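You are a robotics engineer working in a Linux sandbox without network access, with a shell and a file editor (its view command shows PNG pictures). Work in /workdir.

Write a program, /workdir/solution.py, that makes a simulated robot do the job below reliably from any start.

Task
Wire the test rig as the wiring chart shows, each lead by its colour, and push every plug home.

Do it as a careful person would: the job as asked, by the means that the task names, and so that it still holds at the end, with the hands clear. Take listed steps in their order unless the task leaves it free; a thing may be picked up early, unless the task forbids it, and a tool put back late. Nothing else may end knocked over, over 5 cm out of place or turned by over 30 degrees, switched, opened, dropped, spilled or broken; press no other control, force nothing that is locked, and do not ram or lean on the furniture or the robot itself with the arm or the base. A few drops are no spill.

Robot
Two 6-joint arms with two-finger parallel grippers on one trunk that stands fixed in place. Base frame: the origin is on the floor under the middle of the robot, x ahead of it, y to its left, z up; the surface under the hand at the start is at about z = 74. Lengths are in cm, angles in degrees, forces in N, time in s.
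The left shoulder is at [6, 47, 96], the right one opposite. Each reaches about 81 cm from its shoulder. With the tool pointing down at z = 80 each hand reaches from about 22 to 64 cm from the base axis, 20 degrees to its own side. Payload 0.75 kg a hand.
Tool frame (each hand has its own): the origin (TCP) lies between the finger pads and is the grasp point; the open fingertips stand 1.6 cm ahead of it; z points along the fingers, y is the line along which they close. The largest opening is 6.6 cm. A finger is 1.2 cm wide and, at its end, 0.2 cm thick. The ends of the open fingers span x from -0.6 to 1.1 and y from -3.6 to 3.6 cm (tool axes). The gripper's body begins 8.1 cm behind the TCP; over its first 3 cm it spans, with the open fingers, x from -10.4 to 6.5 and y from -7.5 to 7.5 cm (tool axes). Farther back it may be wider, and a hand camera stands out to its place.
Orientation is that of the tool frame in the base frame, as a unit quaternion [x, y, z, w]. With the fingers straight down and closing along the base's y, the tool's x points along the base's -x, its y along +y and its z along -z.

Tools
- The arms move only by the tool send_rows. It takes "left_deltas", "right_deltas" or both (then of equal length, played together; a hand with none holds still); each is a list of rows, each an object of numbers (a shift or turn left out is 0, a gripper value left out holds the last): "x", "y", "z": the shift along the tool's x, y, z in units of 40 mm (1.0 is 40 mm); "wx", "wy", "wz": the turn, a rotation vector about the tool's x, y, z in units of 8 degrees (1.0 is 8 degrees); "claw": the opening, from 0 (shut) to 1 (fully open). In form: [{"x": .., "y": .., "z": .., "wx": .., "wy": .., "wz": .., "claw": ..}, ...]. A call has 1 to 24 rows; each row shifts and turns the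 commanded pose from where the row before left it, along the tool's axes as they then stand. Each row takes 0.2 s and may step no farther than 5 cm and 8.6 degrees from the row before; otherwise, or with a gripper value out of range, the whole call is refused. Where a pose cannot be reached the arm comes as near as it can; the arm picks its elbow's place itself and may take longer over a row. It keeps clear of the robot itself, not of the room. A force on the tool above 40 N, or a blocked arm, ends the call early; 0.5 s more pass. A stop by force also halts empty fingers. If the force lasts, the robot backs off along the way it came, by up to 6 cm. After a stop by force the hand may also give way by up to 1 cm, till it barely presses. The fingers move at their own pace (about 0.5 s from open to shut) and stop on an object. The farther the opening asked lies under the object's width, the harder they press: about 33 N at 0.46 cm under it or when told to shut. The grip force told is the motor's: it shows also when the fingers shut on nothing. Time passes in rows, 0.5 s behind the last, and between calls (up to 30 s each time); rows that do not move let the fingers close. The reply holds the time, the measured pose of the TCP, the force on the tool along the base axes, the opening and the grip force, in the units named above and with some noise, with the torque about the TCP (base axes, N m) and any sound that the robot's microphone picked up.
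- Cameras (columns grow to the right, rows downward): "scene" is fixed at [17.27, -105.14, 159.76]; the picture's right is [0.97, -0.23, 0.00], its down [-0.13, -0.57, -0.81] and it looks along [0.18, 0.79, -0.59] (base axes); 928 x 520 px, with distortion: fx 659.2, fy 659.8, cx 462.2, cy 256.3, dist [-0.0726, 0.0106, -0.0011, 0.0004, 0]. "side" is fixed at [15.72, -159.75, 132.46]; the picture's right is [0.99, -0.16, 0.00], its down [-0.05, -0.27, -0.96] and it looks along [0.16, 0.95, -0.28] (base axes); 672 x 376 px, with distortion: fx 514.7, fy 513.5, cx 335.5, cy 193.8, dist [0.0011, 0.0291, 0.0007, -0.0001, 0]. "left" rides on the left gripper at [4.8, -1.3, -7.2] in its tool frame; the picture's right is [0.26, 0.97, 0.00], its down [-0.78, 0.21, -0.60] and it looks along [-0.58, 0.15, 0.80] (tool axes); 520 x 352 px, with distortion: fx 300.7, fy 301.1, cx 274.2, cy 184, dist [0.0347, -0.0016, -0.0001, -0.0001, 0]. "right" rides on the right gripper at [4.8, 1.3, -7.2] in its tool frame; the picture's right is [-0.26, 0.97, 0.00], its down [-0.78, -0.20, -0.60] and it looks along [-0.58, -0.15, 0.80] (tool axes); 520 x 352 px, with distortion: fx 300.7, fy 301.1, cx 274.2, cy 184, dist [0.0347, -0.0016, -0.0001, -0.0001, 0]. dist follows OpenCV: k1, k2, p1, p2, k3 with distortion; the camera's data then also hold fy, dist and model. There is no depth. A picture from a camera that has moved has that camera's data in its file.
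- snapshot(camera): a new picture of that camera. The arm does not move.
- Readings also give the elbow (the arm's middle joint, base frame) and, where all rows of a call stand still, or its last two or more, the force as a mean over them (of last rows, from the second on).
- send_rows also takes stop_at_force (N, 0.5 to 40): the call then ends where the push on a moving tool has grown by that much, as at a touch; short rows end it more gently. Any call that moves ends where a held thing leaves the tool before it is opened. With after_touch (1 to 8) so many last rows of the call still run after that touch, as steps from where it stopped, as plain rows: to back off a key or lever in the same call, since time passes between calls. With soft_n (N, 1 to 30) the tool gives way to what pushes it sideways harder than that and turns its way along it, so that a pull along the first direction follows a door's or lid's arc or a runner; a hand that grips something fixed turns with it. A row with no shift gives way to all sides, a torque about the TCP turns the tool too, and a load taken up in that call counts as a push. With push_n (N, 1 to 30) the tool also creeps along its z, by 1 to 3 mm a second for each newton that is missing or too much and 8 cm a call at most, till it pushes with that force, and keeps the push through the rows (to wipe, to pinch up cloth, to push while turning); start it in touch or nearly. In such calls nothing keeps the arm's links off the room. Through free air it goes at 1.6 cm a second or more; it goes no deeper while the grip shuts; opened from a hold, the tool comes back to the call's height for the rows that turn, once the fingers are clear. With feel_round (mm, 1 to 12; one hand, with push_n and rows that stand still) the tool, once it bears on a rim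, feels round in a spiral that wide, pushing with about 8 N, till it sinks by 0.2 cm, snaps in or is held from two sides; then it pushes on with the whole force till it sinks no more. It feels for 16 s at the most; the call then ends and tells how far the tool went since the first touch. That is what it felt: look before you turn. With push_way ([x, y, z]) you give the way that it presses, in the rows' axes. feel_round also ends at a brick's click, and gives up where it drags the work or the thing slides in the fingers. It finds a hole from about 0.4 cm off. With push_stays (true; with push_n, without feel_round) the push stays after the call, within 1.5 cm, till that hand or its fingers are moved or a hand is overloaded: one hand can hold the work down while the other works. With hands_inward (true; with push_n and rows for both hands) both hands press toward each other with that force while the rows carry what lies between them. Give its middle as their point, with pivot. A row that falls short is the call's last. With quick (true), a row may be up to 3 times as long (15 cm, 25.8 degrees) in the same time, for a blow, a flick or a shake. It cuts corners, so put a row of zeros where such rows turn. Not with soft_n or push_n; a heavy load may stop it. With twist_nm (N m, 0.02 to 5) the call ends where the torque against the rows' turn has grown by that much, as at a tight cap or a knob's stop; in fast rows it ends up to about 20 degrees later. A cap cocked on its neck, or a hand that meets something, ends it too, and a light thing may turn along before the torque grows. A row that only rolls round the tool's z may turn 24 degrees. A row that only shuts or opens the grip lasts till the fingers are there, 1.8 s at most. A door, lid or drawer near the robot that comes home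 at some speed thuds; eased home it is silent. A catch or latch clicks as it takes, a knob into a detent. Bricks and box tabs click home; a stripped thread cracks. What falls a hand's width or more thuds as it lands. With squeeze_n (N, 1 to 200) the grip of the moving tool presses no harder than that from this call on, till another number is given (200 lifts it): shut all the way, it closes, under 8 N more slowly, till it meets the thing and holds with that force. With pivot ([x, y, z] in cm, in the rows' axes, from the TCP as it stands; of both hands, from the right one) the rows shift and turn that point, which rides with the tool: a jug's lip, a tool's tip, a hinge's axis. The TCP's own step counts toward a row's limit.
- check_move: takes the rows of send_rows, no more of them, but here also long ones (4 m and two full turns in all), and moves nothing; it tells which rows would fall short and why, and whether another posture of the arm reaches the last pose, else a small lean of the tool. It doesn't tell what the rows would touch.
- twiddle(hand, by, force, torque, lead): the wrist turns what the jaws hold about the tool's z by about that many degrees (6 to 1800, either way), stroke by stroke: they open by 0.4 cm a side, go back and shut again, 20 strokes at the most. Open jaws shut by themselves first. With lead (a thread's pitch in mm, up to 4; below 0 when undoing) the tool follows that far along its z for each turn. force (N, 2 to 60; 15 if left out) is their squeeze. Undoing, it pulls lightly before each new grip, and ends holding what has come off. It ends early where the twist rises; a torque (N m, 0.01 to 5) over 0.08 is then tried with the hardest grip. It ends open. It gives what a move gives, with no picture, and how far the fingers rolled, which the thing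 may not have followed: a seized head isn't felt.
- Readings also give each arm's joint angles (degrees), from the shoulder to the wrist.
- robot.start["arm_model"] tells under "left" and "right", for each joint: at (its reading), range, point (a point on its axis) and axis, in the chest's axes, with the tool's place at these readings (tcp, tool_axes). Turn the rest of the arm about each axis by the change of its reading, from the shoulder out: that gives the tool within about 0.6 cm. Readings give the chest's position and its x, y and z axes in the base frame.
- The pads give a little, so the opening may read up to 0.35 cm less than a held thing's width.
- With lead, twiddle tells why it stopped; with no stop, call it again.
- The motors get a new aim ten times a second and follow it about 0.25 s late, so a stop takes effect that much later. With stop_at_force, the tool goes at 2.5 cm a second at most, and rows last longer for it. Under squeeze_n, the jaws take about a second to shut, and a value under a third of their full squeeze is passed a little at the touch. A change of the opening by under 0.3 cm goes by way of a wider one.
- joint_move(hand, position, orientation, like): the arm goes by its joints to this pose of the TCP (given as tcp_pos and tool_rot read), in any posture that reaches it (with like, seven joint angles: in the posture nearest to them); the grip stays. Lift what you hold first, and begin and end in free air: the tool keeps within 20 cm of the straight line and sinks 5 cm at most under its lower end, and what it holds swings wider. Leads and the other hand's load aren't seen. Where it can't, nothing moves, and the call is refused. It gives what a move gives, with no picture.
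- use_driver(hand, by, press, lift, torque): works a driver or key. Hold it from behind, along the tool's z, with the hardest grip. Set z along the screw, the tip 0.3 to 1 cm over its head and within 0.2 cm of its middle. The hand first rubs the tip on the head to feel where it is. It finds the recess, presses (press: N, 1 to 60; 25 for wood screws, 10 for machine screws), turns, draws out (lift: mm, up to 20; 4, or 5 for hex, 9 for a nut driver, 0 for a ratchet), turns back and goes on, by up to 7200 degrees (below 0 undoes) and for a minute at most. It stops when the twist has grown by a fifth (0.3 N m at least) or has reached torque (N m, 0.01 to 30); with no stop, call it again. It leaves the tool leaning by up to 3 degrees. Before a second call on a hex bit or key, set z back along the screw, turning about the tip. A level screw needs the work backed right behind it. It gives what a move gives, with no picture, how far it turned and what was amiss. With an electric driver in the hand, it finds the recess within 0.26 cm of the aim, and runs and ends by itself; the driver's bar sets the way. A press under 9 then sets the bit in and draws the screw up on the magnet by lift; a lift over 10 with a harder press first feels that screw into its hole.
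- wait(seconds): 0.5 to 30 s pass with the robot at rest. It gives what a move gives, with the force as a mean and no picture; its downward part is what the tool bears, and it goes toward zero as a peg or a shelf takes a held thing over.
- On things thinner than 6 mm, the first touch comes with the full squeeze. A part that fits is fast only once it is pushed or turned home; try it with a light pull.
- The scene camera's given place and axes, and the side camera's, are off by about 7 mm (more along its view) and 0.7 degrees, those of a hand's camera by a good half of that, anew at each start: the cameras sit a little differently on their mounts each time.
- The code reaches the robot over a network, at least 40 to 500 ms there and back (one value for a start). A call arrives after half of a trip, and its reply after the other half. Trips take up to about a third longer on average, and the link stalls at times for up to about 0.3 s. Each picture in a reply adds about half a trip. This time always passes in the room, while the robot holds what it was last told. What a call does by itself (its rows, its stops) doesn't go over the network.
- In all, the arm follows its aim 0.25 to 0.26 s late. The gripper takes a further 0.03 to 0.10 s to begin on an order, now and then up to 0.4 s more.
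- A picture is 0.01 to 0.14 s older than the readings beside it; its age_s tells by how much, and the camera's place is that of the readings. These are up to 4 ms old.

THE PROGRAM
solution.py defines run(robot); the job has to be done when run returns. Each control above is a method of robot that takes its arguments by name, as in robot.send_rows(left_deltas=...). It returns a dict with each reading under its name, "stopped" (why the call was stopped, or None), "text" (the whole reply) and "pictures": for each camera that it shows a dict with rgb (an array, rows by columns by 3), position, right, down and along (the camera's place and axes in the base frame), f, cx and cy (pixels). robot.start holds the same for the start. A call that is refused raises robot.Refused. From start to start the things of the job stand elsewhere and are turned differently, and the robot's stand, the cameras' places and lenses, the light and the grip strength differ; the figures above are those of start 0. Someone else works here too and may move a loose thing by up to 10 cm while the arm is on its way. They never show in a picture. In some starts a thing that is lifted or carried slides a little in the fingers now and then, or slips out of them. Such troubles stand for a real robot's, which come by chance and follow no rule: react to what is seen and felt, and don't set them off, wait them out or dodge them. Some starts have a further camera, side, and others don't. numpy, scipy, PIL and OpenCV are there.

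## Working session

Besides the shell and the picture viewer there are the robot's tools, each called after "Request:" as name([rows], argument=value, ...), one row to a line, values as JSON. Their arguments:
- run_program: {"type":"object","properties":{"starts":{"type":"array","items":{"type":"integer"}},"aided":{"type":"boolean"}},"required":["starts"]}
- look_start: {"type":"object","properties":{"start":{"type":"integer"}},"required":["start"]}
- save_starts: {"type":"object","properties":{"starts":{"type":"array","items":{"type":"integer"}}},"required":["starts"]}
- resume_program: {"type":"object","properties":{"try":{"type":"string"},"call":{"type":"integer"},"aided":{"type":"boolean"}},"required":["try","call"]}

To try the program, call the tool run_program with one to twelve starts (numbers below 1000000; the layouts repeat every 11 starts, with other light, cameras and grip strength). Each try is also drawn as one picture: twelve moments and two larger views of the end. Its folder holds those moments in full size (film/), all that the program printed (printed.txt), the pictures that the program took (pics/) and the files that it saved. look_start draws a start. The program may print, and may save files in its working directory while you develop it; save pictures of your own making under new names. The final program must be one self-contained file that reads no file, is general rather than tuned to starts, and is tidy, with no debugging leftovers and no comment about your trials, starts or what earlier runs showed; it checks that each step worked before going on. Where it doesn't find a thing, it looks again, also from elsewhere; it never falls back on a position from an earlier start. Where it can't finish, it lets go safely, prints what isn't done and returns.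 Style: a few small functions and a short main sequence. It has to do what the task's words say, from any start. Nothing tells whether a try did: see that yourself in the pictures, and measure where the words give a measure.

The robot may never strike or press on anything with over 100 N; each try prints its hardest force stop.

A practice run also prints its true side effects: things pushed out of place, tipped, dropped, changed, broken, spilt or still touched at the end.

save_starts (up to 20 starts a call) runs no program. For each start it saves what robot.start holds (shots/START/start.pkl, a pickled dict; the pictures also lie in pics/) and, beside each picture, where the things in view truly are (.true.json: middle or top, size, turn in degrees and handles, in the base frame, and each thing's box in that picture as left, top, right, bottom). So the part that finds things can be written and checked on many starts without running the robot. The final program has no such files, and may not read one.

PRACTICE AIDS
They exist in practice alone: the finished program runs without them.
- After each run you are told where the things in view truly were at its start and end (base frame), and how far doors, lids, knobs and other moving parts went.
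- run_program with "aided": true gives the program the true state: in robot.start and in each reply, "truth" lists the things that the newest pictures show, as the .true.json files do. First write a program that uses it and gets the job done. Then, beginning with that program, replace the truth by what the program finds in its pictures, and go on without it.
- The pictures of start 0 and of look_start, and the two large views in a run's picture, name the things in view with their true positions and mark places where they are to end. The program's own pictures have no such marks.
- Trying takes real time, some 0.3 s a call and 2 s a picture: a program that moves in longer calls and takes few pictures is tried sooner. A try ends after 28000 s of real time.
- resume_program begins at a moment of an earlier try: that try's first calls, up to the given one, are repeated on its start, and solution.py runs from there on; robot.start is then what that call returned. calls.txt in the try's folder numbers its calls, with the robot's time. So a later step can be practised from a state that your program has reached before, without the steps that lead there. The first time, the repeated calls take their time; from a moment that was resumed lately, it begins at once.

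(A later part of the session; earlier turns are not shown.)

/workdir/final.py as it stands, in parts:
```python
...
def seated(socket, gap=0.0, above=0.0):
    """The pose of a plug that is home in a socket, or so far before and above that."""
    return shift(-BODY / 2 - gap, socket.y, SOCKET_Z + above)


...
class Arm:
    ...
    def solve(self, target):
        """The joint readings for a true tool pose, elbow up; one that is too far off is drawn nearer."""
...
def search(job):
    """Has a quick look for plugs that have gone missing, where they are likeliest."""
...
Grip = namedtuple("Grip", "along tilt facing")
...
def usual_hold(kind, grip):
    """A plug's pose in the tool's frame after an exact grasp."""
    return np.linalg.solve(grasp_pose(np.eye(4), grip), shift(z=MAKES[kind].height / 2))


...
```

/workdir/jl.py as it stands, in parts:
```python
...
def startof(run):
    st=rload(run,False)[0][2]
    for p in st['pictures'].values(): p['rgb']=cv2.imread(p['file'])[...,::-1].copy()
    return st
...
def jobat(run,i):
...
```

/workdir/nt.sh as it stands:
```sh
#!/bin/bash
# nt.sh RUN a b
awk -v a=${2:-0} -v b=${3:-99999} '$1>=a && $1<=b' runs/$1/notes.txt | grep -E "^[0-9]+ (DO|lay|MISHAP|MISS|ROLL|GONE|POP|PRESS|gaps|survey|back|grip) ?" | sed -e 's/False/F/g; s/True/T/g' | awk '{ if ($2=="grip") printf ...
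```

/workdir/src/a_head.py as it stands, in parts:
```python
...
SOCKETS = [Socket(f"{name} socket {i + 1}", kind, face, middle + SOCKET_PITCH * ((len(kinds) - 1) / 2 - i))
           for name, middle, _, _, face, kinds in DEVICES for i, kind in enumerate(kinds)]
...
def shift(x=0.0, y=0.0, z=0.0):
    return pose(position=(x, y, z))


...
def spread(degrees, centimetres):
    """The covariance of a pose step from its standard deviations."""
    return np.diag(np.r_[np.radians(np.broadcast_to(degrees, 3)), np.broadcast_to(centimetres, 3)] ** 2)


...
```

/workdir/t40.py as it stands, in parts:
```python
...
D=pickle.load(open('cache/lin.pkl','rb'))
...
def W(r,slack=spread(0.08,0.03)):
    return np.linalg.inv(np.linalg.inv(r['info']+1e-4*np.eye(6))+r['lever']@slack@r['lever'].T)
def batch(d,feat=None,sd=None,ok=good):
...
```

```bash
cd /workdir && cat > t43.py <<'E'
from t40 import *
# residual vs elbow angle, over all runs
out=[]
for key,d in D.items():
    rows,x,e,chi=batch(d,ok=lambda r:r['share']>0.75 and r['n']>=40)
    for r,ei,c in zip(rows,e,chi):
        J=r['J'][:,2]; Wi=W(r,spread(0.03,0.01)); dq=-np.degrees((J@Wi@ei)/(J@Wi@J))
        if np.degrees(r['q'][2])<36 or c>30: out.append((np.degrees(r['q'][2]),key,r['k'],c,dq,np.degrees(r['q']).round(),np.degrees(r['prev'][-3:,2])))
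for o in sorted(out,key=lambda o:o[0]): print('%.1f'%o[0],o[1],o[2],'chi %.0f dq %.2f'%o[3:5],o[5],o[6])
print(startof('026_start66')['arm_model']['left']['range'])
E
python t43.py; ./nt.sh 026_start73 642 760 | cut -c1-250
```

```text
20.1 ('024_start50', 'left') 456 chi 1476 dq -2.36 [ 49.  61.  20.   5. 107.  61.] [125.8 125.9  20.1]
21.4 ('024_start50', 'right') 182 chi 7 dq -0.17 [ 62.  59.  21.   8. 109.  50.] [118.9 118.8  21.4]
21.7 ('024_start46', 'left') 233 chi 1 dq -0.04 [ 43.  59.  22.   8. 106.  59.] [125.  125.   21.7]
22.7 ('025_start61', 'right') 488 chi 0 dq -0.01 [ 52.  58.  23.  -0. 101.  39.] [118.2  23.6  22.7]
23.5 ('025_start61', 'left') 413 chi 2 dq -0.01 [ 49.  58.  24.   5. 105.  61.] [126.7 126.8  23.5]
23.6 ('025_start61', 'right') 486 chi 1 dq 0.03 [ 62.  58.  24.   8. 107.  50.] [118.2 118.2  23.6]
23.7 ('026_start72', 'right') 269 chi 1 dq 0.02 [ 53.  57.  24.  -1. 100.  39.] [111.3  84.4  23.7]
23.8 ('025_start64', 'right') 300 chi 2 dq 0.02 [ 49.  59.  24.   2. 107.  30.] [123.1 123.2  23.8]
24.0 ('024_start54', 'left') 751 chi 0 dq -0.00 [ 48.  58.  24.   1. 106.  32.] [126.9 127.   24. ]
24.1 ('026_start72', 'right') 136 chi 0 dq 0.02 [ 50.  58.  24.   7. 106.  48.] [119.  119.   24.1]
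24.1 ('026_start72', 'right') 405 chi 1 dq 0.03 [ 52.  57.  24.  -0. 101.  39.] [119.2  26.   24.1]
24.8 ('024_start50', 'left') 430 chi 6 dq -0.12 [ 45.  57.  25.   4. 107.  45.] [126.6  78.2  24.8]
24.9 ('026_start72', 'right') 188 chi 0 dq -0.00 [ 53.  57.  25.  -1. 100.  39.] [83.1 84.  24.9]
25.0 ('024_start53', 'left') 239 chi 1 dq -0.03 [ 48.  58.  25.   8. 104.  52.] [126.1 126.1  25. ]
25.0 ('025_start61', 'right') 514 chi 1 dq 0.00 [ 52.  57.  25.  -0. 100.  39.] [118.2  28.5  25. ]
25.2 ('025_start61', 'left') 465 chi 1 dq 0.03 [ 51.  57.  25.   6. 104.  67.] [125.9 126.   25.2]
25.2 ('025_start61', 'left') 600 chi 1 dq 0.00 [ 40.  57.  25.   3. 107.  38.] [126.9 126.9  25.2]
25.2 ('026_start75', 'left') 278 chi 1 dq -0.02 [ 44.  58.  25.   9. 103.  61.] [126.  126.   25.2]
25.2 ('026_start87', 'right') 210 chi 0 dq 0.02 [ 53.  59.  25.   6. 104.  54.] [123.5 123.6  25.2]
25.3 ('026_start67', 'right') 288 chi 1 dq 0.01 [ 50.  57.  25.  14. 106.  57.] [109.9  94.4  25.3]
25.3 ('026_start72', 'right') 489 chi 0 dq -0.00 [ 62.  58.  25.   9. 107.  50.] [119.1 119.1  25.3]
25.4 ('024_start50', 'right') 453 chi 1 dq 0.04 [52. 57. 25.  0. 99. 40.] [118.4  26.7  25.4]
25.5 ('026_start76', 'left') 499 chi 0 dq -0.00 [ 56.  56.  26.   5. 100.  69.] [64.4 62.7 25.5]
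25.6 ('024_start50', 'right') 507 chi 3 dq -0.10 [ 62.  58.  26.   8. 106.  50.] [118.5 118.6  25.6]
25.6 ('025_start61', 'right') 631 chi 0 dq 0.02 [ 62.  57.  26.   8. 107.  50.] [119.  119.   25.6]
25.6 ('025_start65', 'left') 408 chi 1 dq -0.01 [ 46.  57.  26.   3. 104.  42.] [127.3 127.3  25.6]
25.6 ('026_start73', 'left') 258 chi 3 dq 0.02 [ 50.  56.  26.   3. 106.  48.] [134.1  86.9  25.6]
25.7 ('026_start66', 'right') 321 chi 0 dq -0.02 [ 50.  57.  26.   9. 102.  64.] [123.2  72.7  25.7]
25.8 ('024_start50', 'right') 483 chi 10 dq -0.16 [ 53.  56.  26.  -0. 100.  39.] [31.1 83.2 25.8]
25.8 ('025_start57', 'left') 214 chi 1 dq -0.03 [ 43.  57.  26.   8. 104.  59.] [125.5 125.5  25.8]
25.9 ('025_start64', 'left') 263 chi 1 dq -0.02 [ 47.  58.  26.   8. 104.  51.] [125.6 125.6  25.9]
26.0 ('024_start50', 'right') 533 chi 0 dq 0.02 [ 62.  57.  26.   9. 106.  50.] [118.1 118.1  26. ]
26.0 ('026_start67', 'left') 463 chi 0 dq 0.01 [ 48.  57.  26.   6. 105.  48.] [125.  125.1  26. ]
26.0 ('026_start72', 'right') 403 chi 1 dq -0.03 [ 62.  57.  26.   9. 106.  50.] [119.2 119.2  26. ]
26.1 ('024_start54', 'right') 296 chi 0 dq -0.01 [ 49.  58.  26.   6. 105.  50.] [124.1 124.2  26.1]
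26.3 ('024_start46', 'left') 724 chi 1 dq 0.05 [ 52.  63.  26. -11.  83.  55.] [83.1 63.6 26.3]
26.3 ('024_start50', 'right') 589 chi 1 dq 0.02 [ 63.  57.  26.   8. 106.  50.] [63.  67.7 26.3]
26.3 ('025_start64', 'left') 297 chi 1 dq -0.03 [ 42.  57.  26.   9. 104.  59.] [126.  126.   26.3]
26.3 ('026_start68', 'left') 504 chi 0 dq -0.01 [ 53.  58.  26.   8. 104.  56.] [126.2 126.2  26.3]
26.4 ('024_start46', 'left') 199 chi 1 dq -0.02 [ 46.  57.  26.   8. 104.  49.] [125.4  63.9  26.4]
26.4 ('026_start76', 'right') 450 chi 0 dq -0.00 [ 56.  57.  26.   7. 103.  57.] [44.1 50.4 26.4]
26.6 ('025_start56', 'left') 411 chi 1 dq 0.01 [ 51.  57.  27.   6. 104.  51.] [125.2 125.3  26.6]
26.6 ('025_start61', 'right') 410 chi 1 dq 0.03 [53. 56. 27. -1. 99. 39.] [118.8  28.2  26.6]
26.6 ('026_start66', 'left') 279 chi 973 dq 1.82 [ 49.  56.  27.  12. 101.  47.] [101.6  67.4  26.6]
26.6 ('026_start68', 'left') 234 chi 1 dq -0.02 [ 44.  57.  27.   8. 103.  60.] [125.6 125.7  26.6]
26.7 ('024_start50', 'right') 451 chi 1 dq 0.05 [ 62.  57.  27.   8. 106.  50.] [118.4 118.4  26.7]
26.8 ('024_start45', 'right') 175 chi 1 dq 0.01 [ 48.  58.  27.  14. 104.  54.] [124.  124.1  26.8]
26.8 ('025_start56', 'right') 188 chi 0 dq 0.03 [ 53.  57.  27.  15. 104.  60.] [106.   85.5  26.8]
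26.8 ('025_start62', 'right') 279 chi 1 dq 0.01 [ 52.  56.  27.  10. 104.  51.] [57.7 62.7 26.8]
26.8 ('025_start64', 'left') 686 chi 0 dq 0.01 [ 52.  62.  27. -10.  83.  55.] [84.2 64.5 26.8]
26.9 ('024_start52', 'left') 431 chi 14 dq -0.12 [ 52.  56.  27.   6. 106.  54.] [70.  74.3 26.9]
26.9 ('025_start55', 'right') 350 chi 0 dq 0.02 [ 49.  57.  27.   9. 101.  69.] [123.2 123.2  26.9]
26.9 ('025_start61', 'right') 186 chi 1 dq 0.03 [53. 56. 27. -1. 99. 39.] [83.4 84.9 26.9]
26.9 ('025_start61', 'right') 462 chi 1 dq -0.01 [52. 56. 27. -0. 99. 39.] [118.5  27.2  26.9]
26.9 ('026_start76', 'right') 210 chi 0 dq -0.01 [ 53.  57.  27.   6. 103.  54.] [124.8 124.9  26.9]
27.0 ('024_start50', 'left') 540 chi 1 dq -0.00 [ 40.  56.  27.   4. 106.  45.] [125. 125.  27.]
27.0 ('024_start50', 'right') 485 chi 4 dq 0.07 [ 54.  57.  27.   5. 107.  31.] [83.2 25.8 27. ]
27.0 ('025_start61', 'right') 136 chi 0 dq 0.01 [ 49.  56.  27.   7. 105.  47.] [119.8 119.8  27. ]
27.0 ('026_start66', 'left') 316 chi 1833 dq 2.57 [44. 56. 27. 13. 99. 61.] [126.7 126.7  27. ]
27.0 ('026_start68', 'right') 434 chi 3 dq 0.06 [ 50.  56.  27.   6. 105.  52.] [45.9 53.2 27. ]
27.1 ('024_start45', 'right') 66 chi 2 dq -0.02 [ 46.  57.  27.  15. 104.  53.] [46.7 52.4 27.1]
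27.1 ('024_start50', 'right') 509 chi 0 dq 0.00 [52. 56. 27.  0. 99. 39.] [118.6  25.6  27.1]
27.1 ('026_start72', 'right') 34 chi 1 dq 0.01 [53. 56. 27. -1. 99. 39.] [106.9  84.4  27.1]
27.1 ('026_start87', 'right') 299 chi 1 dq 0.03 [ 52.  57.  27.   4. 106.  33.] [123.9 123.9  27.1]
27.2 ('024_start50', 'right') 222 chi 0 dq 0.02 [ 63.  56.  27.   8. 106.  50.] [82.7 47.  27.2]
27.2 ('025_start58', 'right') 96 chi 1 dq 0.02 [ 61.  56.  27.   7. 101.  63.] [119.7  97.2  27.2]
27.2 ('025_start61', 'left') 386 chi 1 dq 0.02 [ 45.  56.  27.   4. 106.  44.] [127.1  78.1  27.2]
27.2 ('025_start61', 'right') 460 chi 0 dq -0.00 [ 63.  57.  27.   8. 106.  50.] [118.5 118.5  27.2]
27.2 ('026_start67', 'right') 318 chi 1 dq -0.00 [ 49.  56.  27.  13. 108.  42.] [123.6 123.7  27.2]
27.3 ('024_start52', 'right') 773 chi 0 dq 0.01 [ 68.  57.  27.   6. 107.  38.] [124.  113.9  27.3]
27.3 ('025_start64', 'left') 412 chi 0 dq 0.01 [ 55.  55.  27.  10. 102.  72.] [64.1 63.2 27.3]
27.3 ('026_start68', 'left') 738 chi 0 dq 0.00 [ 52.  62.  27. -11.  83.  55.] [83.9 63.8 27.3]
27.4 ('025_start61', 'right') 859 chi 2 dq 0.08 [ 52.  63.  27. -12.  84.  49.] [118.2 118.2  27.4]
27.4 ('025_start65', 'left') 458 chi 1 dq -0.04 [ 52.  55.  27.   3. 101.  48.] [47.1 52.1 27.4]
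27.4 ('026_start87', 'left') 273 chi 1 dq -0.06 [ 55.  56.  27.   3. 102.  51.] [ 99.6 103.6  27.4]
27.5 ('025_start61', 'right') 220 chi 1 dq -0.02 [ 63.  56.  28.   9. 105.  50.] [82.7 48.3 27.5]
27.5 ('025_start61', 'right') 545 chi 0 dq 0.01 [ 55.  56.  28.   8. 101.  70.] [83.3 28.1 27.5]
27.5 ('025_start61', 'right') 569 chi 0 dq -0.00 [52. 56. 28. -0. 99. 39.] [118.3  29.   27.5]
27.6 ('024_start53', 'left') 273 chi 1 dq -0.02 [ 42.  57.  28.   9. 102.  59.] [126.3 126.3  27.6]
27.6 ('024_start53', 'left') 387 chi 3 dq 0.00 [ 57.  55.  28.  10. 101.  73.] [63.3 63.2 27.6]
27.6 ('026_start75', 'left') 678 chi 0 dq 0.01 [ 52.  62.  28. -10.  82.  55.] [83.5 64.4 27.6]
27.7 ('024_start50', 'right') 825 chi 0 dq -0.02 [ 52.  62.  28. -12.  84.  49.] [118.5 118.5  27.7]
27.7 ('025_start55', 'left') 259 chi 15 dq 0.07 [46. 55. 28. 14. 98. 62.] [28.2 67.7 27.7]
27.8 ('024_start50', 'right') 22 chi 6 dq -0.12 [ 62.  56.  28.   8. 106.  50.] [122.8  89.3  27.8]
27.8 ('025_start56', 'right') 171 chi 1 dq 0.02 [ 49.  55.  28.  14. 105.  55.] [110.5  93.8  27.8]
27.8 ('025_start59', 'right') 162 chi 1 dq -0.00 [ 50.  55.  28.  10. 104.  51.] [96.1 45.9 27.8]
27.8 ('026_start70', 'right') 162 chi 1 dq 0.03 [ 51.  55.  28.  10. 104.  52.] [95.9 46.5 27.8]
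27.8 ('026_start75', 'left') 393 chi 0 dq 0.01 [ 55.  55.  28.  10. 102.  72.] [63.9 62.  27.8]
27.9 ('024_start45', 'right') 189 chi 2 dq -0.01 [ 47.  56.  28.  14. 104.  54.] [49.5 55.5 27.9]
27.9 ('024_start50', 'left') 472 chi 6 dq 0.08 [ 52.  56.  28.   5. 104.  50.] [57.2 61.7 27.9]
27.9 ('026_start72', 'right') 433 chi 1 dq -0.00 [ 54.  56.  28.   6. 105.  37.] [30.8 31.7 27.9]
28.0 ('025_start61', 'left') 439 chi 0 dq 0.02 [ 51.  56.  28.   6. 102.  69.] [126.8 126.8  28. ]
28.0 ('026_start68', 'right') 531 chi 1 dq -0.01 [ 46.  55.  28.   5. 106.  48.] [122.5 122.5  28. ]
28.1 ('024_start50', 'left') 444 chi 4 dq 0.08 [ 51.  56.  28.   4. 104.  50.] [49.4 55.2 28.1]
28.1 ('025_start61', 'right') 543 chi 1 dq 0.01 [53. 55. 28. -1. 98. 38.] [28.3 83.3 28.1]
28.1 ('025_start61', 'right') 571 chi 0 dq 0.01 [ 52.  56.  28.   9. 101.  69.] [29.  27.5 28.1]
28.1 ('026_start72', 'right') 707 chi 1 dq 0.04 [ 52.  62.  28. -12.  83.  48.] [118.1 118.1  28.1]
28.2 ('024_start50', 'right') 34 chi 1 dq 0.06 [53. 56. 28. -1. 98. 39.] [106.9  84.6  28.2]
28.2 ('024_start50', 'right') 425 chi 0 dq 0.02 [52. 55. 28. -0. 98. 39.] [84.5 30.  28.2]
28.2 ('025_start55', 'left') 255 chi 1567 dq 2.31 [ 47.  56.  28.  11. 100.  45.] [127.7 127.7  28.2]
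28.2 ('025_start59', 'right') 647 chi 1 dq -0.00 [ 52.  56.  28.  11. 101.  70.] [126.5 126.6  28.2]
28.2 ('025_start61', 'right') 408 chi 0 dq -0.01 [ 62.  56.  28.   9. 106.  50.] [118.8 118.8  28.2]
28.2 ('026_start68', 'right') 420 chi 1 dq 0.03 [ 48.  56.  28.   5. 106.  49.] [121.7 121.7  28.2]
28.2 ('026_start75', 'left') 245 chi 0 dq -0.02 [ 49.  57.  28.   8. 102.  53.] [125.5 125.4  28.2]
28.3 ('024_start44', 'right') 297 chi 0 dq 0.00 [ 48.  56.  28.   5. 105.  29.] [122.9 123.   28.3]
28.3 ('024_start46', 'left') 214 chi 1 dq -0.02 [ 50.  56.  28.   8. 102.  53.] [45.1 51.3 28.3]
28.3 ('024_start51', 'left') 173 chi 2 dq 0.00 [ 49.  56.  28.   2. 105.  47.] [134.5 134.5  28.3]
28.3 ('025_start61', 'right') 539 chi 0 dq -0.03 [ 62.  56.  28.   8. 105.  50.] [118.4 118.4  28.3]
28.4 ('024_start53', 'left') 674 chi 1 dq 0.00 [ 52.  62.  28. -10.  82.  56.] [83.7 64.4 28.4]
28.4 ('024_start54', 'left') 312 chi 10 dq 0.14 [56. 57. 28.  4. 99. 52.] [48.4 54.4 28.4]
28.4 ('025_start61', 'right') 22 chi 0 dq 0.00 [ 62.  56.  28.   8. 105.  50.] [122.8  89.8  28.4]
28.5 ('024_start52', 'right') 110 chi 0 dq -0.02 [ 58.  57.  29.   7. 102.  57.] [126.8 126.8  28.5]
28.5 ('025_start61', 'left') 560 chi 1 dq 0.03 [ 52.  56.  29.   5. 103.  50.] [39.2 46.3 28.5]
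28.5 ('025_start61', 'right') 512 chi 0 dq -0.01 [ 62.  56.  29.   8. 105.  50.] [118.2 118.2  28.5]
28.5 ('025_start65', 'left') 864 chi 1 dq 0.01 [ 54.  62.  29. -16.  80.  50.] [84.3 65.2 28.5]
28.5 ('026_start69', 'right') 363 chi 1 dq 0.02 [ 51.  55.  29.   7. 101.  53.] [37.6 48.8 28.5]
28.5 ('026_start70', 'left') 179 chi 1 dq -0.04 [ 52.  56.  29.   4. 104.  51.] [135.7 135.7  28.5]
28.5 ('026_start74', 'right') 318 chi 1 dq 0.03 [ 56.  57.  29.   6. 102.  55.] [134.6 118.5  28.5]
28.6 ('024_start45', 'right') 143 chi 0 dq 0.00 [ 54.  56.  29.  15. 103.  60.] [105.2  85.6  28.6]
28.6 ('024_start46', 'right') 418 chi 2 dq -0.07 [ 46.  55.  29.   5. 106.  48.] [122.3 122.3  28.6]
28.6 ('024_start54', 'left') 469 chi 1 dq -0.02 [ 48.  56.  29.   3. 100.  44.] [98.3 63.5 28.6]
28.6 ('024_start54', 'left') 725 chi 1 dq -0.06 [ 46.  56.  29.  -0. 104.  22.] [126.3 126.4  28.6]
28.6 ('025_start57', 'right') 467 chi 3 dq 0.08 [ 47.  55.  29.   6. 105.  50.] [33.7 43.6 28.6]
28.6 ('025_start61', 'right') 34 chi 0 dq 0.01 [53. 55. 29. -1. 98. 39.] [107.1  84.3  28.6]
28.7 ('024_start45', 'left') 674 chi 1 dq 0.03 [ 52.  61.  29. -12.  82.  52.] [83.3 62.6 28.7]
28.7 ('024_start46', 'left') 468 chi 1 dq -0.01 [ 50.  55.  29.   7. 104.  53.] [94.8 98.9 28.7]
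28.7 ('024_start50', 'right') 230 chi 2 dq 0.08 [53. 55. 29. -1. 98. 39.] [110.5  84.2  28.7]
28.7 ('024_start50', 'right') 537 chi 1 dq 0.05 [53. 55. 29. -0. 98. 39.] [26.  82.8 28.7]
28.7 ('024_start52', 'right') 52 chi 0 dq 0.02 [ 54.  56.  29.   6. 103.  53.] [126.9 126.9  28.7]
28.7 ('025_start65', 'left') 302 chi 1 dq -0.01 [ 56.  55.  29.   3. 100.  53.] [52.1 57.8 28.7]
28.7 ('026_start67', 'right') 52 chi 1 dq -0.03 [ 46.  54.  29.  14. 106.  52.] [123.6 123.6  28.7]
28.7 ('026_start72', 'right') 243 chi 0 dq 0.01 [ 50.  55.  29.   7. 104.  47.] [50.2 56.4 28.7]
28.7 ('026_start72', 'right') 375 chi 0 dq -0.00 [ 63.  56.  29.   8. 105.  50.] [79.2 83.8 28.7]
28.8 ('024_start44', 'left') 275 chi 22 dq 0.16 [51. 54. 29. 12. 99. 49.] [52.  56.8 28.8]
28.8 ('025_start55', 'right') 476 chi 0 dq 0.02 [ 47.  56.  29.   9. 102.  55.] [123.3  50.8  28.8]
28.8 ('025_start63', 'left') 263 chi 12 dq 0.16 [ 54.  55.  29.   6. 104.  56.] [43.  49.7 28.8]
28.8 ('026_start68', 'left') 282 chi 1 dq -0.04 [ 50.  55.  29.   8. 102.  53.] [48.5 54.8 28.8]
28.8 ('026_start68', 'left') 470 chi 0 dq -0.03 [ 51.  55.  29.   7. 104.  54.] [93.4 97.6 28.8]
28.9 ('024_start45', 'left') 398 chi 0 dq 0.01 [ 51.  56.  29.   6. 103.  51.] [124.9 125.   28.9]
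28.9 ('025_start56', 'right') 75 chi 1 dq -0.02 [ 47.  56.  29.  15. 102.  53.] [45.5 52.8 28.9]
28.9 ('025_start57', 'right') 453 chi 1 dq 0.05 [ 45.  54.  29.   5. 105.  46.] [48.4 46.4 28.9]
28.9 ('025_start61', 'right') 436 chi 0 dq -0.01 [52. 55. 29. -1. 98. 39.] [118.6  29.   28.9]
28.9 ('026_start68', 'left') 215 chi 0 dq -0.02 [ 51.  56.  29.   8. 101.  54.] [43.9 50.6 28.9]
28.9 ('026_start75', 'left') 156 chi 0 dq -0.02 [ 52.  54.  29.   8. 104.  56.] [ 98.8 103.   28.9]
28.9 ('026_start75', 'left') 260 chi 0 dq -0.01 [ 53.  56.  29.   9. 101.  57.] [56.4 61.5 28.9]
29.0 ('025_start61', 'right') 434 chi 1 dq 0.03 [ 63.  56.  29.   9. 105.  50.] [118.6 118.6  29. ]
29.0 ('025_start61', 'right') 567 chi 1 dq 0.00 [ 63.  56.  29.   8. 105.  50.] [118.3 118.3  29. ]
29.0 ('026_start68', 'left') 200 chi 1 dq -0.04 [ 47.  56.  29.   8. 102.  51.] [126.2  63.7  29. ]
29.1 ('025_start57', 'left') 702 chi 1 dq -0.00 [ 52.  61.  29. -11.  82.  55.] [83.3 64.2 29.1]
29.1 ('026_start72', 'right') 325 chi 1 dq 0.03 [ 50.  55.  29.   7. 105.  47.] [83.3 84.6 29.1]
29.2 ('024_start45', 'right') 126 chi 1 dq -0.01 [ 48.  55.  29.  14. 104.  55.] [109.6  94.4  29.2]
29.2 ('024_start48', 'right') 427 chi 0 dq -0.00 [ 50.  54.  29.  10. 104.  51.] [92.  44.8 29.2]
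29.2 ('024_start50', 'right') 565 chi 1 dq 0.04 [ 55.  55.  29.   8. 103.  53.] [118.5 118.5  29.2]
29.2 ('024_start54', 'right') 440 chi 1 dq -0.01 [ 53.  61.  29. -15.  86.  78.] [51.1 58.  29.2]
29.2 ('025_start56', 'left') 686 chi 1 dq 0.03 [ 52.  61.  29. -12.  82.  52.] [83.1 62.5 29.2]
29.2 ('025_start64', 'left') 278 chi 1 dq -0.02 [ 50.  54.  29.   9. 102.  54.] [46.3 52.4 29.2]
29.3 ('024_start47', 'right') 97 chi 0 dq 0.02 [ 61.  55.  29.   7. 100.  62.] [119.8  97.   29.3]
29.3 ('025_start55', 'right') 297 chi 0 dq -0.01 [ 47.  55.  29.   9. 100.  61.] [123.2  70.2  29.3]
29.3 ('026_start76', 'left') 282 chi 1 dq -0.04 [ 55.  55.  29.   2. 101.  52.] [92.1 97.1 29.3]
29.4 ('024_start47', 'right') 375 chi 1 dq 0.02 [ 50.  54.  29.   7. 101.  51.] [37.8 47.  29.4]
29.4 ('025_start57', 'right') 479 chi 1 dq 0.05 [ 47.  54.  29.   4. 107.  36.] [120.8 120.9  29.4]
29.4 ('026_start66', 'right') 453 chi 0 dq -0.01 [ 49.  54.  29.   8. 104.  50.] [123.9  48.7  29.4]
29.4 ('026_start72', 'right') 182 chi 0 dq -0.00 [ 62.  56.  29.   8. 104.  50.] [118.3 118.3  29.4]
29.4 ('026_start73', 'right') 580 chi 0 dq -0.02 [ 54.  54.  29.  11. 103.  52.] [37.  47.1 29.4]
29.5 ('024_start54', 'left') 548 chi 1 dq 0.00 [ 54.  55.  30.   4. 100.  50.] [93.7 96.8 29.5]
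29.5 ('025_start61', 'right') 324 chi 1 dq 0.00 [ 49.  54.  30.   6. 104.  45.] [82.7 84.9 29.5]
29.5 ('026_start76', 'left') 251 chi 0 dq -0.03 [55. 55. 30.  3. 99. 51.] [46.7 53.1 29.5]
29.6 ('024_start44', 'left') 701 chi 348 dq 1.00 [52. 61. 30. -7. 79. 49.] [115.  104.4  29.6]
29.6 ('024_start54', 'right') 354 chi 2 dq 0.02 [ 50.  65.  30. -11.  93. 122.] [58.1 31.1 29.6]
29.6 ('025_start57', 'left') 422 chi 1 dq -0.04 [ 50.  54.  30.   7. 103.  53.] [ 97.6 101.9  29.6]
29.6 ('025_start64', 'right') 399 chi 0 dq 0.04 [ 56.  55.  30.   6. 102.  56.] [57.4 61.  29.6]
29.6 ('026_start73', 'right') 229 chi 1 dq -0.03 [ 54.  54.  30.  11. 102.  52.] [57.2 61.6 29.6]
29.6 ('026_start73', 'right') 685 chi 0 dq 0.00 [54. 64. 30. -8. 79. 53.] [28.6 29.9 29.6]
29.7 ('024_start54', 'left') 484 chi 2 dq -0.05 [ 49.  55.  30.   3. 100.  46.] [67.9 72.5 29.7]
29.8 ('024_start52', 'right') 80 chi 0 dq -0.00 [ 55.  56.  30.   7. 101.  54.] [91.3 43.4 29.8]
29.8 ('024_start54', 'left') 638 chi 1 dq -0.01 [ 47.  55.  30.   3. 101.  50.] [127.3 127.4  29.8]
29.8 ('025_start56', 'left') 220 chi 1 dq -0.00 [ 48.  55.  30.   6. 104.  48.] [62.2 61.1 29.8]
29.8 ('025_start57', 'left') 262 chi 1 dq -0.03 [ 49.  55.  30.   8. 102.  52.] [48.  54.3 29.8]
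29.8 ('025_start61', 'left') 401 chi 1 dq -0.00 [ 52.  55.  30.   5. 102.  50.] [41.1 47.7 29.8]
29.8 ('026_start72', 'left') 382 chi 1 dq 0.03 [ 47.  55.  30.   4. 104.  46.] [126.7  77.1  29.8]
29.9 ('024_start44', 'left') 653 chi 191 dq 0.75 [52. 61. 30. -7. 79. 50.] [86.6 66.6 29.9]
29.9 ('025_start62', 'left') 320 chi 3 dq 0.07 [ 53.  55.  30.   3. 103.  51.] [40.9 47.4 29.9]
30.0 ('024_start46', 'left') 280 chi 1 dq -0.01 [ 48.  54.  30.   8. 102.  52.] [47.7 54.9 30. ]
30.0 ('024_start50', 'right') 423 chi 0 dq 0.02 [ 62.  55.  30.   8. 104.  50.] [79.3 84.5 30. ]
30.0 ('025_start55', 'left') 731 chi 293 dq 0.91 [51. 61. 30. -7. 79. 50.] [86.6 67.5 30. ]
30.0 ('025_start56', 'right') 251 chi 2 dq -0.02 [ 44.  54.  30.  14. 104.  51.] [60.3 65.4 30. ]
30.0 ('026_start72', 'right') 261 chi 1 dq -0.00 [ 63.  55.  30.   9. 104.  50.] [82.1 37.1 30. ]
30.0 ('026_start72', 'right') 377 chi 1 dq -0.04 [52. 54. 30.  0. 97. 39.] [83.8 28.7 30. ]
30.1 ('024_start46', 'right') 174 chi 2 dq 0.06 [ 45.  54.  30.   5. 105.  47.] [108.6  91.8  30.1]
30.1 ('024_start50', 'right') 204 chi 17 dq 0.04 [ 48.  55.  30.   7. 103.  45.] [50.3 56.3 30.1]
30.1 ('024_start54', 'left') 652 chi 1 dq -0.01 [55. 55. 30.  4. 98. 52.] [45.9 51.6 30.1]
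30.1 ('024_start54', 'left') 686 chi 1 dq -0.02 [55. 55. 30.  4. 99. 52.] [46.8 52.  30.1]
30.1 ('025_start55', 'left') 292 chi 1023 dq 1.92 [42. 55. 30. 13. 98. 59.] [128.  128.   30.1]
30.1 ('025_start57', 'left') 182 chi 1 dq -0.03 [ 47.  56.  30.   7. 102.  49.] [125.7 125.7  30.1]
30.2 ('024_start54', 'left') 187 chi 1 dq -0.00 [ 49.  54.  30.   3. 101.  46.] [59.5 64.9 30.2]
30.2 ('025_start61', 'right') 202 chi 0 dq -0.00 [ 48.  54.  30.   6. 103.  45.] [50.7 56.7 30.2]
30.2 ('026_start67', 'right') 343 chi 1 dq 0.04 [ 55.  54.  30.  14. 101.  61.] [76.  80.6 30.2]
30.2 ('026_start71', 'left') 267 chi 1 dq -0.03 [ 50.  55.  30.   4. 102.  50.] [134.1 134.1  30.2]
30.3 ('024_start45', 'right') 426 chi 2 dq 0.05 [ 45.  54.  30.  14. 105.  51.] [123.4 123.4  30.3]
30.3 ('025_start58', 'right') 363 chi 1 dq 0.04 [ 50.  54.  30.   6. 100.  52.] [37.  46.8 30.3]
30.3 ('026_start66', 'left') 283 chi 13 dq 0.15 [48. 54. 30. 13. 96. 63.] [26.6 49.3 30.3]
30.3 ('026_start68', 'left') 445 chi 1 dq -0.02 [ 46.  54.  30.  10. 101.  67.] [126.2  63.6  30.3]
30.3 ('026_start76', 'left') 236 chi 1 dq -0.01 [ 49.  55.  30.   2. 102.  45.] [127.4 127.4  30.3]
30.4 ('024_start46', 'right') 432 chi 2 dq 0.02 [ 49.  55.  30.   6. 104.  50.] [46.  52.5 30.4]
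30.4 ('024_start50', 'right') 137 chi 1 dq 0.03 [ 50.  55.  30.   6. 103.  47.] [118.1 118.1  30.4]
30.4 ('024_start50', 'right') 369 chi 1 dq 0.03 [ 48.  54.  30.   7. 104.  45.] [83.4 83.8 30.4]
30.4 ('024_start54', 'right') 327 chi 1 dq 0.05 [ 51.  55.  30.   5. 103.  39.] [92.8 50.5 30.4]
30.4 ('026_start69', 'right') 95 chi 1 dq 0.03 [ 62.  54.  30.   7. 100.  63.] [120.3  96.5  30.4]
30.4 ('026_start73', 'right') 704 chi 0 dq -0.00 [54. 63. 30. -7. 78. 53.] [28.6 29.7 30.4]
30.5 ('024_start44', 'left') 294 chi 751 dq 1.67 [42. 54. 30. 12. 99. 53.] [128.1 128.1  30.5]
30.5 ('024_start51', 'left') 187 chi 2 dq 0.02 [65. 56. 30.  5. 99. 62.] [49.6 53.3 30.5]
30.5 ('025_start61', 'right') 228 chi 0 dq 0.00 [53. 54. 30. -1. 97. 39.] [112.1  84.2  30.5]
30.5 ('026_start72', 'left') 408 chi 1 dq 0.01 [ 49.  55.  30.   5. 102.  60.] [126.2 126.3  30.5]
30.6 ('024_start44', 'left') 260 chi 11 dq 0.10 [47. 54. 31. 12. 99. 45.] [101.   66.1  30.6]
30.6 ('025_start63', 'right') 219 chi 0 dq 0.02 [ 54.  56.  31.   7. 101.  53.] [127.3 127.3  30.6]
30.6 ('025_start65', 'right') 382 chi 2 dq -0.01 [ 58.  54.  31.   5. 104.  39.] [94.  48.9 30.6]
30.7 ('025_start56', 'right') 439 chi 2 dq 0.01 [ 44.  54.  31.  14. 104.  51.] [123.5 123.5  30.7]
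30.7 ('026_start76', 'right') 307 chi 1 dq 0.01 [ 52.  55.  31.   5. 103.  40.] [123.8 123.8  30.7]
30.8 ('024_start54', 'left') 51 chi 1 dq 0.00 [ 52.  54.  31.   3. 100.  48.] [99.5 62.9 30.8]
30.8 ('024_start54', 'left') 698 chi 0 dq -0.03 [ 50.  54.  31.   1. 103.  29.] [126.5 126.6  30.8]
30.8 ('026_start67', 'right') 302 chi 1 dq -0.01 [ 48.  53.  31.  15. 103.  55.] [58.7 63.3 30.8]
30.8 ('026_start68', 'right') 175 chi 2 dq 0.04 [ 42.  53.  31.   4. 106.  43.] [107.6  92.5  30.8]
30.8 ('026_start72', 'right') 429 chi 0 dq 0.01 [ 62.  55.  31.   8. 104.  50.] [117.2 117.3  30.8]
30.8 ('026_start73', 'right') 729 chi 0 dq -0.04 [ 53.  54.  31.  11. 101.  51.] [53.  57.3 30.8]
30.9 ('024_start49', 'right') 262 chi 1 dq 0.02 [ 50.  54.  31.   9. 101.  47.] [131.9  61.9  30.9]
30.9 ('024_start54', 'left') 713 chi 0 dq -0.01 [ 45.  54.  31.   3. 100.  42.] [39.5 48.1 30.9]
30.9 ('024_start54', 'left') 739 chi 0 dq -0.01 [ 48.  54.  31.   3. 100.  45.] [51.9 57.5 30.9]
30.9 ('025_start60', 'right') 257 chi 0 dq -0.01 [ 50.  54.  31.  10. 101.  47.] [132.6  61.7  30.9]
31.0 ('024_start45', 'right') 205 chi 1 dq -0.00 [ 44.  54.  31.  14. 103.  50.] [59.6 64.6 31. ]
31.0 ('024_start54', 'left') 618 chi 0 dq -0.00 [ 48.  54.  31.   3. 100.  45.] [44.4 50.8 31. ]
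31.0 ('025_start56', 'left') 234 chi 1 dq -0.02 [ 49.  54.  31.   7. 102.  50.] [53.4 58.1 31. ]
31.0 ('025_start61', 'right') 381 chi 1 dq -0.01 [52. 54. 31. -0. 97. 39.] [83.8 32.4 31. ]
31.0 ('025_start65', 'left') 336 chi 1 dq -0.03 [ 49.  54.  31.   3. 100.  46.] [59.4 63.9 31. ]
31.1 ('024_start50', 'right') 479 chi 0 dq 0.03 [ 62.  55.  31.   8. 104.  50.] [117.  117.   31.1]
31.1 ('024_start54', 'right') 352 chi 1 dq -0.00 [ 48.  53.  31.   6. 103.  49.] [52.3 58.1 31.1]
31.1 ('025_start55', 'left') 273 chi 60 dq 0.40 [50. 53. 31. 13. 98. 48.] [44.2 51.2 31.1]
31.1 ('025_start63', 'right') 52 chi 0 dq 0.02 [ 54.  55.  31.   6. 102.  53.] [127.1 127.1  31.1]
31.2 ('024_start50', 'right') 188 chi 1 dq 0.04 [53. 54. 31. -1. 97. 39.] [82.  84.  31.2]
31.2 ('024_start53', 'left') 253 chi 1 dq -0.05 [ 50.  54.  31.   9. 101.  53.] [40.6 48.6 31.2]
31.2 ('026_start71', 'right') 250 chi 1 dq -0.01 [ 52.  54.  31.   9. 101.  48.] [132.3  61.2  31.2]
31.2 ('026_start74', 'right') 74 chi 0 dq 0.01 [ 67.  55.  31.   8. 103.  56.] [127.1 127.1  31.2]
31.3 ('026_start66', 'left') 679 chi 7 dq 0.12 [51. 60. 31. -7. 78. 50.] [86.4 67.3 31.3]
31.3 ('026_start73', 'right') 745 chi 0 dq 0.01 [53. 54. 31. 12. 99. 64.] [126.8 126.9  31.3]
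31.3 ('026_start75', 'right') 380 chi 0 dq 0.02 [ 57.  54.  31.   5. 100.  57.] [60.4 63.9 31.3]
31.4 ('024_start46', 'left') 502 chi 1 dq -0.02 [ 51.  55.  31.   8. 101.  54.] [125.1 125.1  31.4]
31.4 ('026_start67', 'right') 66 chi 1 dq -0.02 [ 48.  54.  31.  14. 101.  54.] [46.1 52.5 31.4]
31.4 ('026_start72', 'right') 22 chi 1 dq -0.03 [ 62.  54.  31.   8. 104.  50.] [122.4  89.7  31.4]
31.6 ('025_start57', 'left') 196 chi 0 dq -0.01 [ 53.  54.  32.   9. 100.  57.] [57.3 61.5 31.6]
31.6 ('025_start61', 'right') 180 chi 0 dq -0.03 [ 62.  54.  32.   8. 104.  49.] [118.7 118.7  31.6]
31.6 ('026_start74', 'right') 52 chi 1 dq 0.01 [ 55.  55.  32.   6. 101.  54.] [126.  126.   31.6]
31.7 ('025_start59', 'right') 631 chi 0 dq -0.00 [ 52.  53.  32.  10. 101.  52.] [52.2 55.9 31.7]
31.7 ('026_start66', 'left') 297 chi 8 dq 0.10 [54. 53. 32. 13. 97. 52.] [39.9 46.6 31.7]
31.7 ('026_start72', 'left') 422 chi 1 dq 0.01 [ 50.  54.  32.   4. 102.  48.] [52.5 57.9 31.7]
31.7 ('026_start72', 'right') 431 chi 0 dq 0.00 [52. 54. 32.  0. 97. 39.] [117.3  30.8  31.7]
31.9 ('024_start54', 'left') 170 chi 1 dq 0.03 [55. 54. 32.  3. 98. 51.] [44.8 50.2 31.9]
32.2 ('025_start61', 'left') 427 chi 0 dq -0.00 [ 53.  54.  32.   5. 102.  51.] [46.2 51.6 32.2]
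32.3 ('026_start87', 'left') 250 chi 0 dq -0.00 [54. 54. 32.  3. 98. 50.] [47.3 52.7 32.3]
32.4 ('025_start61', 'right') 379 chi 1 dq -0.00 [ 63.  53.  32.   8. 103.  50.] [79.2 83.8 32.4]
32.5 ('024_start52', 'right') 727 chi 0 dq -0.01 [ 67.  54.  32.   8. 102.  56.] [127.4 127.4  32.5]
32.5 ('026_start73', 'left') 272 chi 2 dq 0.01 [ 57.  53.  32.   4. 101.  55.] [56.5 60.3 32.5]
32.7 ('024_start54', 'left') 765 chi 1 dq 0.01 [57. 53. 33.  4. 98. 54.] [92.2 97.7 32.7]
33.2 ('025_start59', 'right') 22 chi 1 dq 0.00 [ 66.  53.  33.  12. 102.  56.] [122.4  95.4  33.2]
33.3 ('026_start74', 'right') 408 chi 0 dq -0.01 [ 67.  53.  33.   8. 102.  56.] [127.3 127.3  33.3]
33.3 ('026_start87', 'left') 235 chi 1 dq -0.02 [ 48.  53.  33.   2. 100.  44.] [126.6 126.6  33.3]
33.4 ('026_start74', 'right') 372 chi 0 dq 0.01 [ 67.  54.  33.   8. 102.  57.] [125.7 125.7  33.4]
33.5 ('025_start65', 'right') 384 chi 3 dq 0.04 [ 63.  64.  34. -17.  89. 107.] [48.9 30.6 33.5]
33.7 ('024_start52', 'right') 22 chi 1 dq 0.02 [ 67.  53.  34.   8. 101.  56.] [122.4  94.1  33.7]
33.8 ('025_start62', 'left') 306 chi 2 dq 0.02 [ 49.  53.  34.   3. 102.  47.] [134.9  86.6  33.8]
34.1 ('024_start52', 'right') 156 chi 1 dq -0.05 [ 68.  53.  34.   8. 101.  56.] [126.9 126.9  34.1]
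34.2 ('024_start54', 'left') 411 chi 1 dq 0.01 [ 45.  53.  34.   1. 100.  41.] [109.5 113.4  34.2]
34.4 ('025_start61', 'left') 491 chi 1 dq -0.01 [ 50.  53.  34.   4. 101.  54.] [126.3 126.4  34.4]
34.4 ('026_start72', 'left') 396 chi 1 dq 0.02 [ 51.  52.  34.   5. 101.  50.] [37.2 44.4 34.4]
34.5 ('026_start66', 'right') 161 chi 1 dq 0.01 [ 39.  52.  34.   6. 103.  39.] [102.1 106.5  34.5]
34.8 ('026_start72', 'right') 350 chi 0 dq -0.01 [ 45.  50.  35.   6. 103.  42.] [50.1 56.8 34.8]
34.9 ('025_start61', 'left') 453 chi 0 dq -0.01 [ 53.  52.  35.   5. 100.  51.] [53.2 57.8 34.9]
34.9 ('026_start68', 'left') 299 chi 1 dq -0.04 [ 46.  51.  35.   7. 101.  50.] [78.2 82.  34.9]
35.0 ('025_start63', 'right') 74 chi 0 dq 0.01 [ 67.  53.  35.   8. 100.  56.] [126.2 126.2  35. ]
35.1 ('024_start48', 'left') 454 chi 1 dq -0.04 [ 50.  53.  35.   4. 100.  48.] [135.7 135.7  35.1]
35.1 ('025_start59', 'right') 446 chi 0 dq -0.00 [ 49.  51.  35.   8. 104.  32.] [127.6  35.6  35.1]
35.1 ('025_start59', 'right') 476 chi 0 dq -0.01 [ 66.  52.  35.  12. 101.  56.] [101.3  84.1  35.1]
35.1 ('026_start70', 'right') 255 chi 0 dq 0.02 [ 66.  53.  35.  12. 101.  56.] [127.9 127.9  35.1]
35.3 ('026_start69', 'right') 245 chi 2 dq 0.04 [68. 52. 35.  9. 99. 59.] [128.9 128.9  35.3]
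35.5 ('024_start48', 'right') 360 chi 1 dq -0.02 [ 66.  52.  36.  12. 101.  56.] [127.2 127.2  35.5]
35.5 ('025_start58', 'right') 22 chi 2 dq 0.04 [68. 52. 36.  9. 98. 59.] [122.4  93.9  35.5]
35.6 ('024_start54', 'left') 672 chi 1 dq -0.01 [ 50.  52.  36.   2. 100.  38.] [126.6 126.7  35.6]
35.6 ('025_start59', 'right') 444 chi 1 dq -0.02 [ 66.  52.  36.  12. 101.  56.] [127.6 127.6  35.6]
35.6 ('026_start70', 'right') 196 chi 0 dq -0.01 [ 66.  51.  36.  12. 101.  56.] [103.5  81.5  35.6]
35.7 ('026_start69', 'right') 129 chi 1 dq 0.00 [68. 52. 36.  8. 98. 59.] [98.2 75.4 35.7]
35.8 ('025_start61', 'left') 517 chi 0 dq 0.00 [ 50.  52.  36.   3. 102.  41.] [126.8 126.9  35.8]
35.9 ('024_start52', 'right') 300 chi 0 dq 0.00 [ 68.  52.  36.   8. 100.  56.] [129.1 109.1  35.9]
35.9 ('025_start63', 'right') 22 chi 1 dq -0.01 [ 67.  52.  36.   8. 100.  56.] [122.   93.8  35.9]
81.7 ('025_start64', 'right') 387 chi 48 dq -0.29 [ 56.  39.  82. -16.  48.  44.] [48.5 56.5 81.7]
[[-175.0, 175.0], [-104.0, 70.0], [0.0, 0.0], [2.0, 178.0], [-175.0, 175.0], [-105.0, 126.0], [-175.0, 175.0]]

642 DO right (-0.40 35 F) T T 0.40 purple [ -7.35 -17.23   0.57] -7.47 -2.03 -4.40 g1.69
656 MISS (0 0) [-0.76 -0.84  0.03] 6 [-0.03 -1.63 -0.21] 8 [-0.03 -1.72 -0.54]
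663 MISS (0 0.15) [-0.76 -1.08 -0.06] 6 [-0.03 -1.8   0.07] 8 [-0.04 -1.82 -0.15]
674 MISS (-0.20 0) [-0.81 -1.1  -0.5 ] 6 [ 0.13 -1.75  1.05] 8 [ 0.14 -2.13 -0.08] 10 [ 0.15 -2.13 -0.27] 13 [ 0.15 -2.16 -0.25]
682 MISS (0.20 0) [-1.13 -1.32 -0.21] 6 [ 0.14 -2.03  0.02] 8 [ 0.14 -2.41 -1.1 ] 10 [ 0.14 -2.38 -0.52]
693 MISS (0 -0.20) [-0.98 -1.38 -0.48] 6 [ 0.14 -1.97  1.1 ] 8 [ 0.15 -2.11  0.19] 10 [ 0.14 -2.37  0.03] 13 [ 0.17 -2.34  0.12]
701 MISS (0 0.35) [-1.05 -1.2  -0.19] 6 [ 0.02 -2.42 -0.61] 8 [ 0.11 -2.75 -0.8 ] 10 [ 0.11 -2.72 -0.62]
712 MISS (-0.35 0.10) [-0.74 -0.56  0.14] 6 [ 0.13 -1.79  0.14] 8 [ 0.15 -1.93 -0.07] 10 [ 0.17 -1.85 -0.09] 13 [ 0.17 -1.76 -0.23
721 MISS (0.35 0.10) [-1.02 -1.33 -0.19] 6 [ 0.07 -1.88  0.1 ] 8 [ 0.15 -1.82 -0.04] 10 [ 0.16 -1.83 -0.02] 13 [ 0.18 -1.89 -0.5 ]
722 lay [-5.27 -4.33] 0.41 [-6.  -7.5] -20.00
742 survey pu(-6,-7,-14) pu(-8,-22,-40) gr(-7,-42,-5) gr(-7,-48,-13) missing 0
748 DO left (-0.40 21 F) T T 0.80 purple [-5.62 -7.32  0.57] -14.77 -2.84 -4.40 g1.70
```

```bash
cd /workdir && cat > t44.py <<'E'
from jl import *
np.set_printoptions(precision=2,suppress=True,linewidth=220)
job=jobat('026_start73',650); arm=job.arms[1]
print(np.degrees(arm.calibration[:6]), arm.shoulder)
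s,e,w=arm.pivots[[1,2,4]]; print(np.linalg.norm(e-s),np.linalg.norm(w-e))
for y in (-14,-12,-10,-8.8,-6,-4.4,-2,0):
    print(y,[ (t,round(float(np.degrees(arm.solve(shift(y=y+4.4)@seated(SOCKETS[8],-0.2)@np.linalg.inv(usual_hold('usb',Grip(-0.4,t,False))))[2])),1)) for t in (12,21,26,31,35,39,42)])
E
python t44.py; python - <<'E'
import re,glob,collections
c=collections.Counter()
for f in glob.glob('/workdir/runs/02[456]_start*/notes.txt'):
    for l in open(f):
        t=l.split()
        if t[1]=='DO' and t[7]=='T' and 'CLEAR' not in l:
            y=re.search(r'(-?\d+\.\d+)\s*$',l).group(1); c[float(y),t[2],t[4]]+=1
for k in sorted(c):
    if abs(k[0])<10: print(k,c[k],end='; ')
E
```

```text
[-0.04  0.15 -0.26 -2.62 -0.63  3.52] [-44.64 -53.3   22.05]
30.5869612743731 29.997414888619986
-14 [(12, 59.6), (21, 69.1), (26, 73.5), (31, 77.3), (35, 80.0), (39, 82.4), (42, 83.9)]
-12 [(12, 52.4), (21, 63.0), (26, 67.6), (31, 71.7), (35, 74.5), (39, 76.9), (42, 78.6)]
-10 [(12, 43.5), (21, 55.8), (26, 61.0), (31, 65.4), (35, 68.4), (39, 71.0), (42, 72.7)]
-8.8 [(12, 36.6), (21, 50.9), (26, 56.5), (31, 61.2), (35, 64.3), (39, 67.1), (42, 68.8)]
-6 [(12, 30.1), (21, 35.6), (26, 43.6), (31, 49.6), (35, 53.4), (39, 56.6), (42, 58.7)]
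-4.4 [(12, 30.1), (21, 30.1), (26, 33.0), (31, 40.9), (35, 45.6), (39, 49.4), (42, 51.7)]
-2 [(12, 30.1), (21, 30.1), (26, 30.1), (31, 30.1), (35, 30.1), (39, 34.5), (42, 38.1)]
0 [(12, 30.1), (21, 30.1), (26, 30.1), (31, 30.1), (35, 30.1), (39, 30.1), (42, 30.1)]
```

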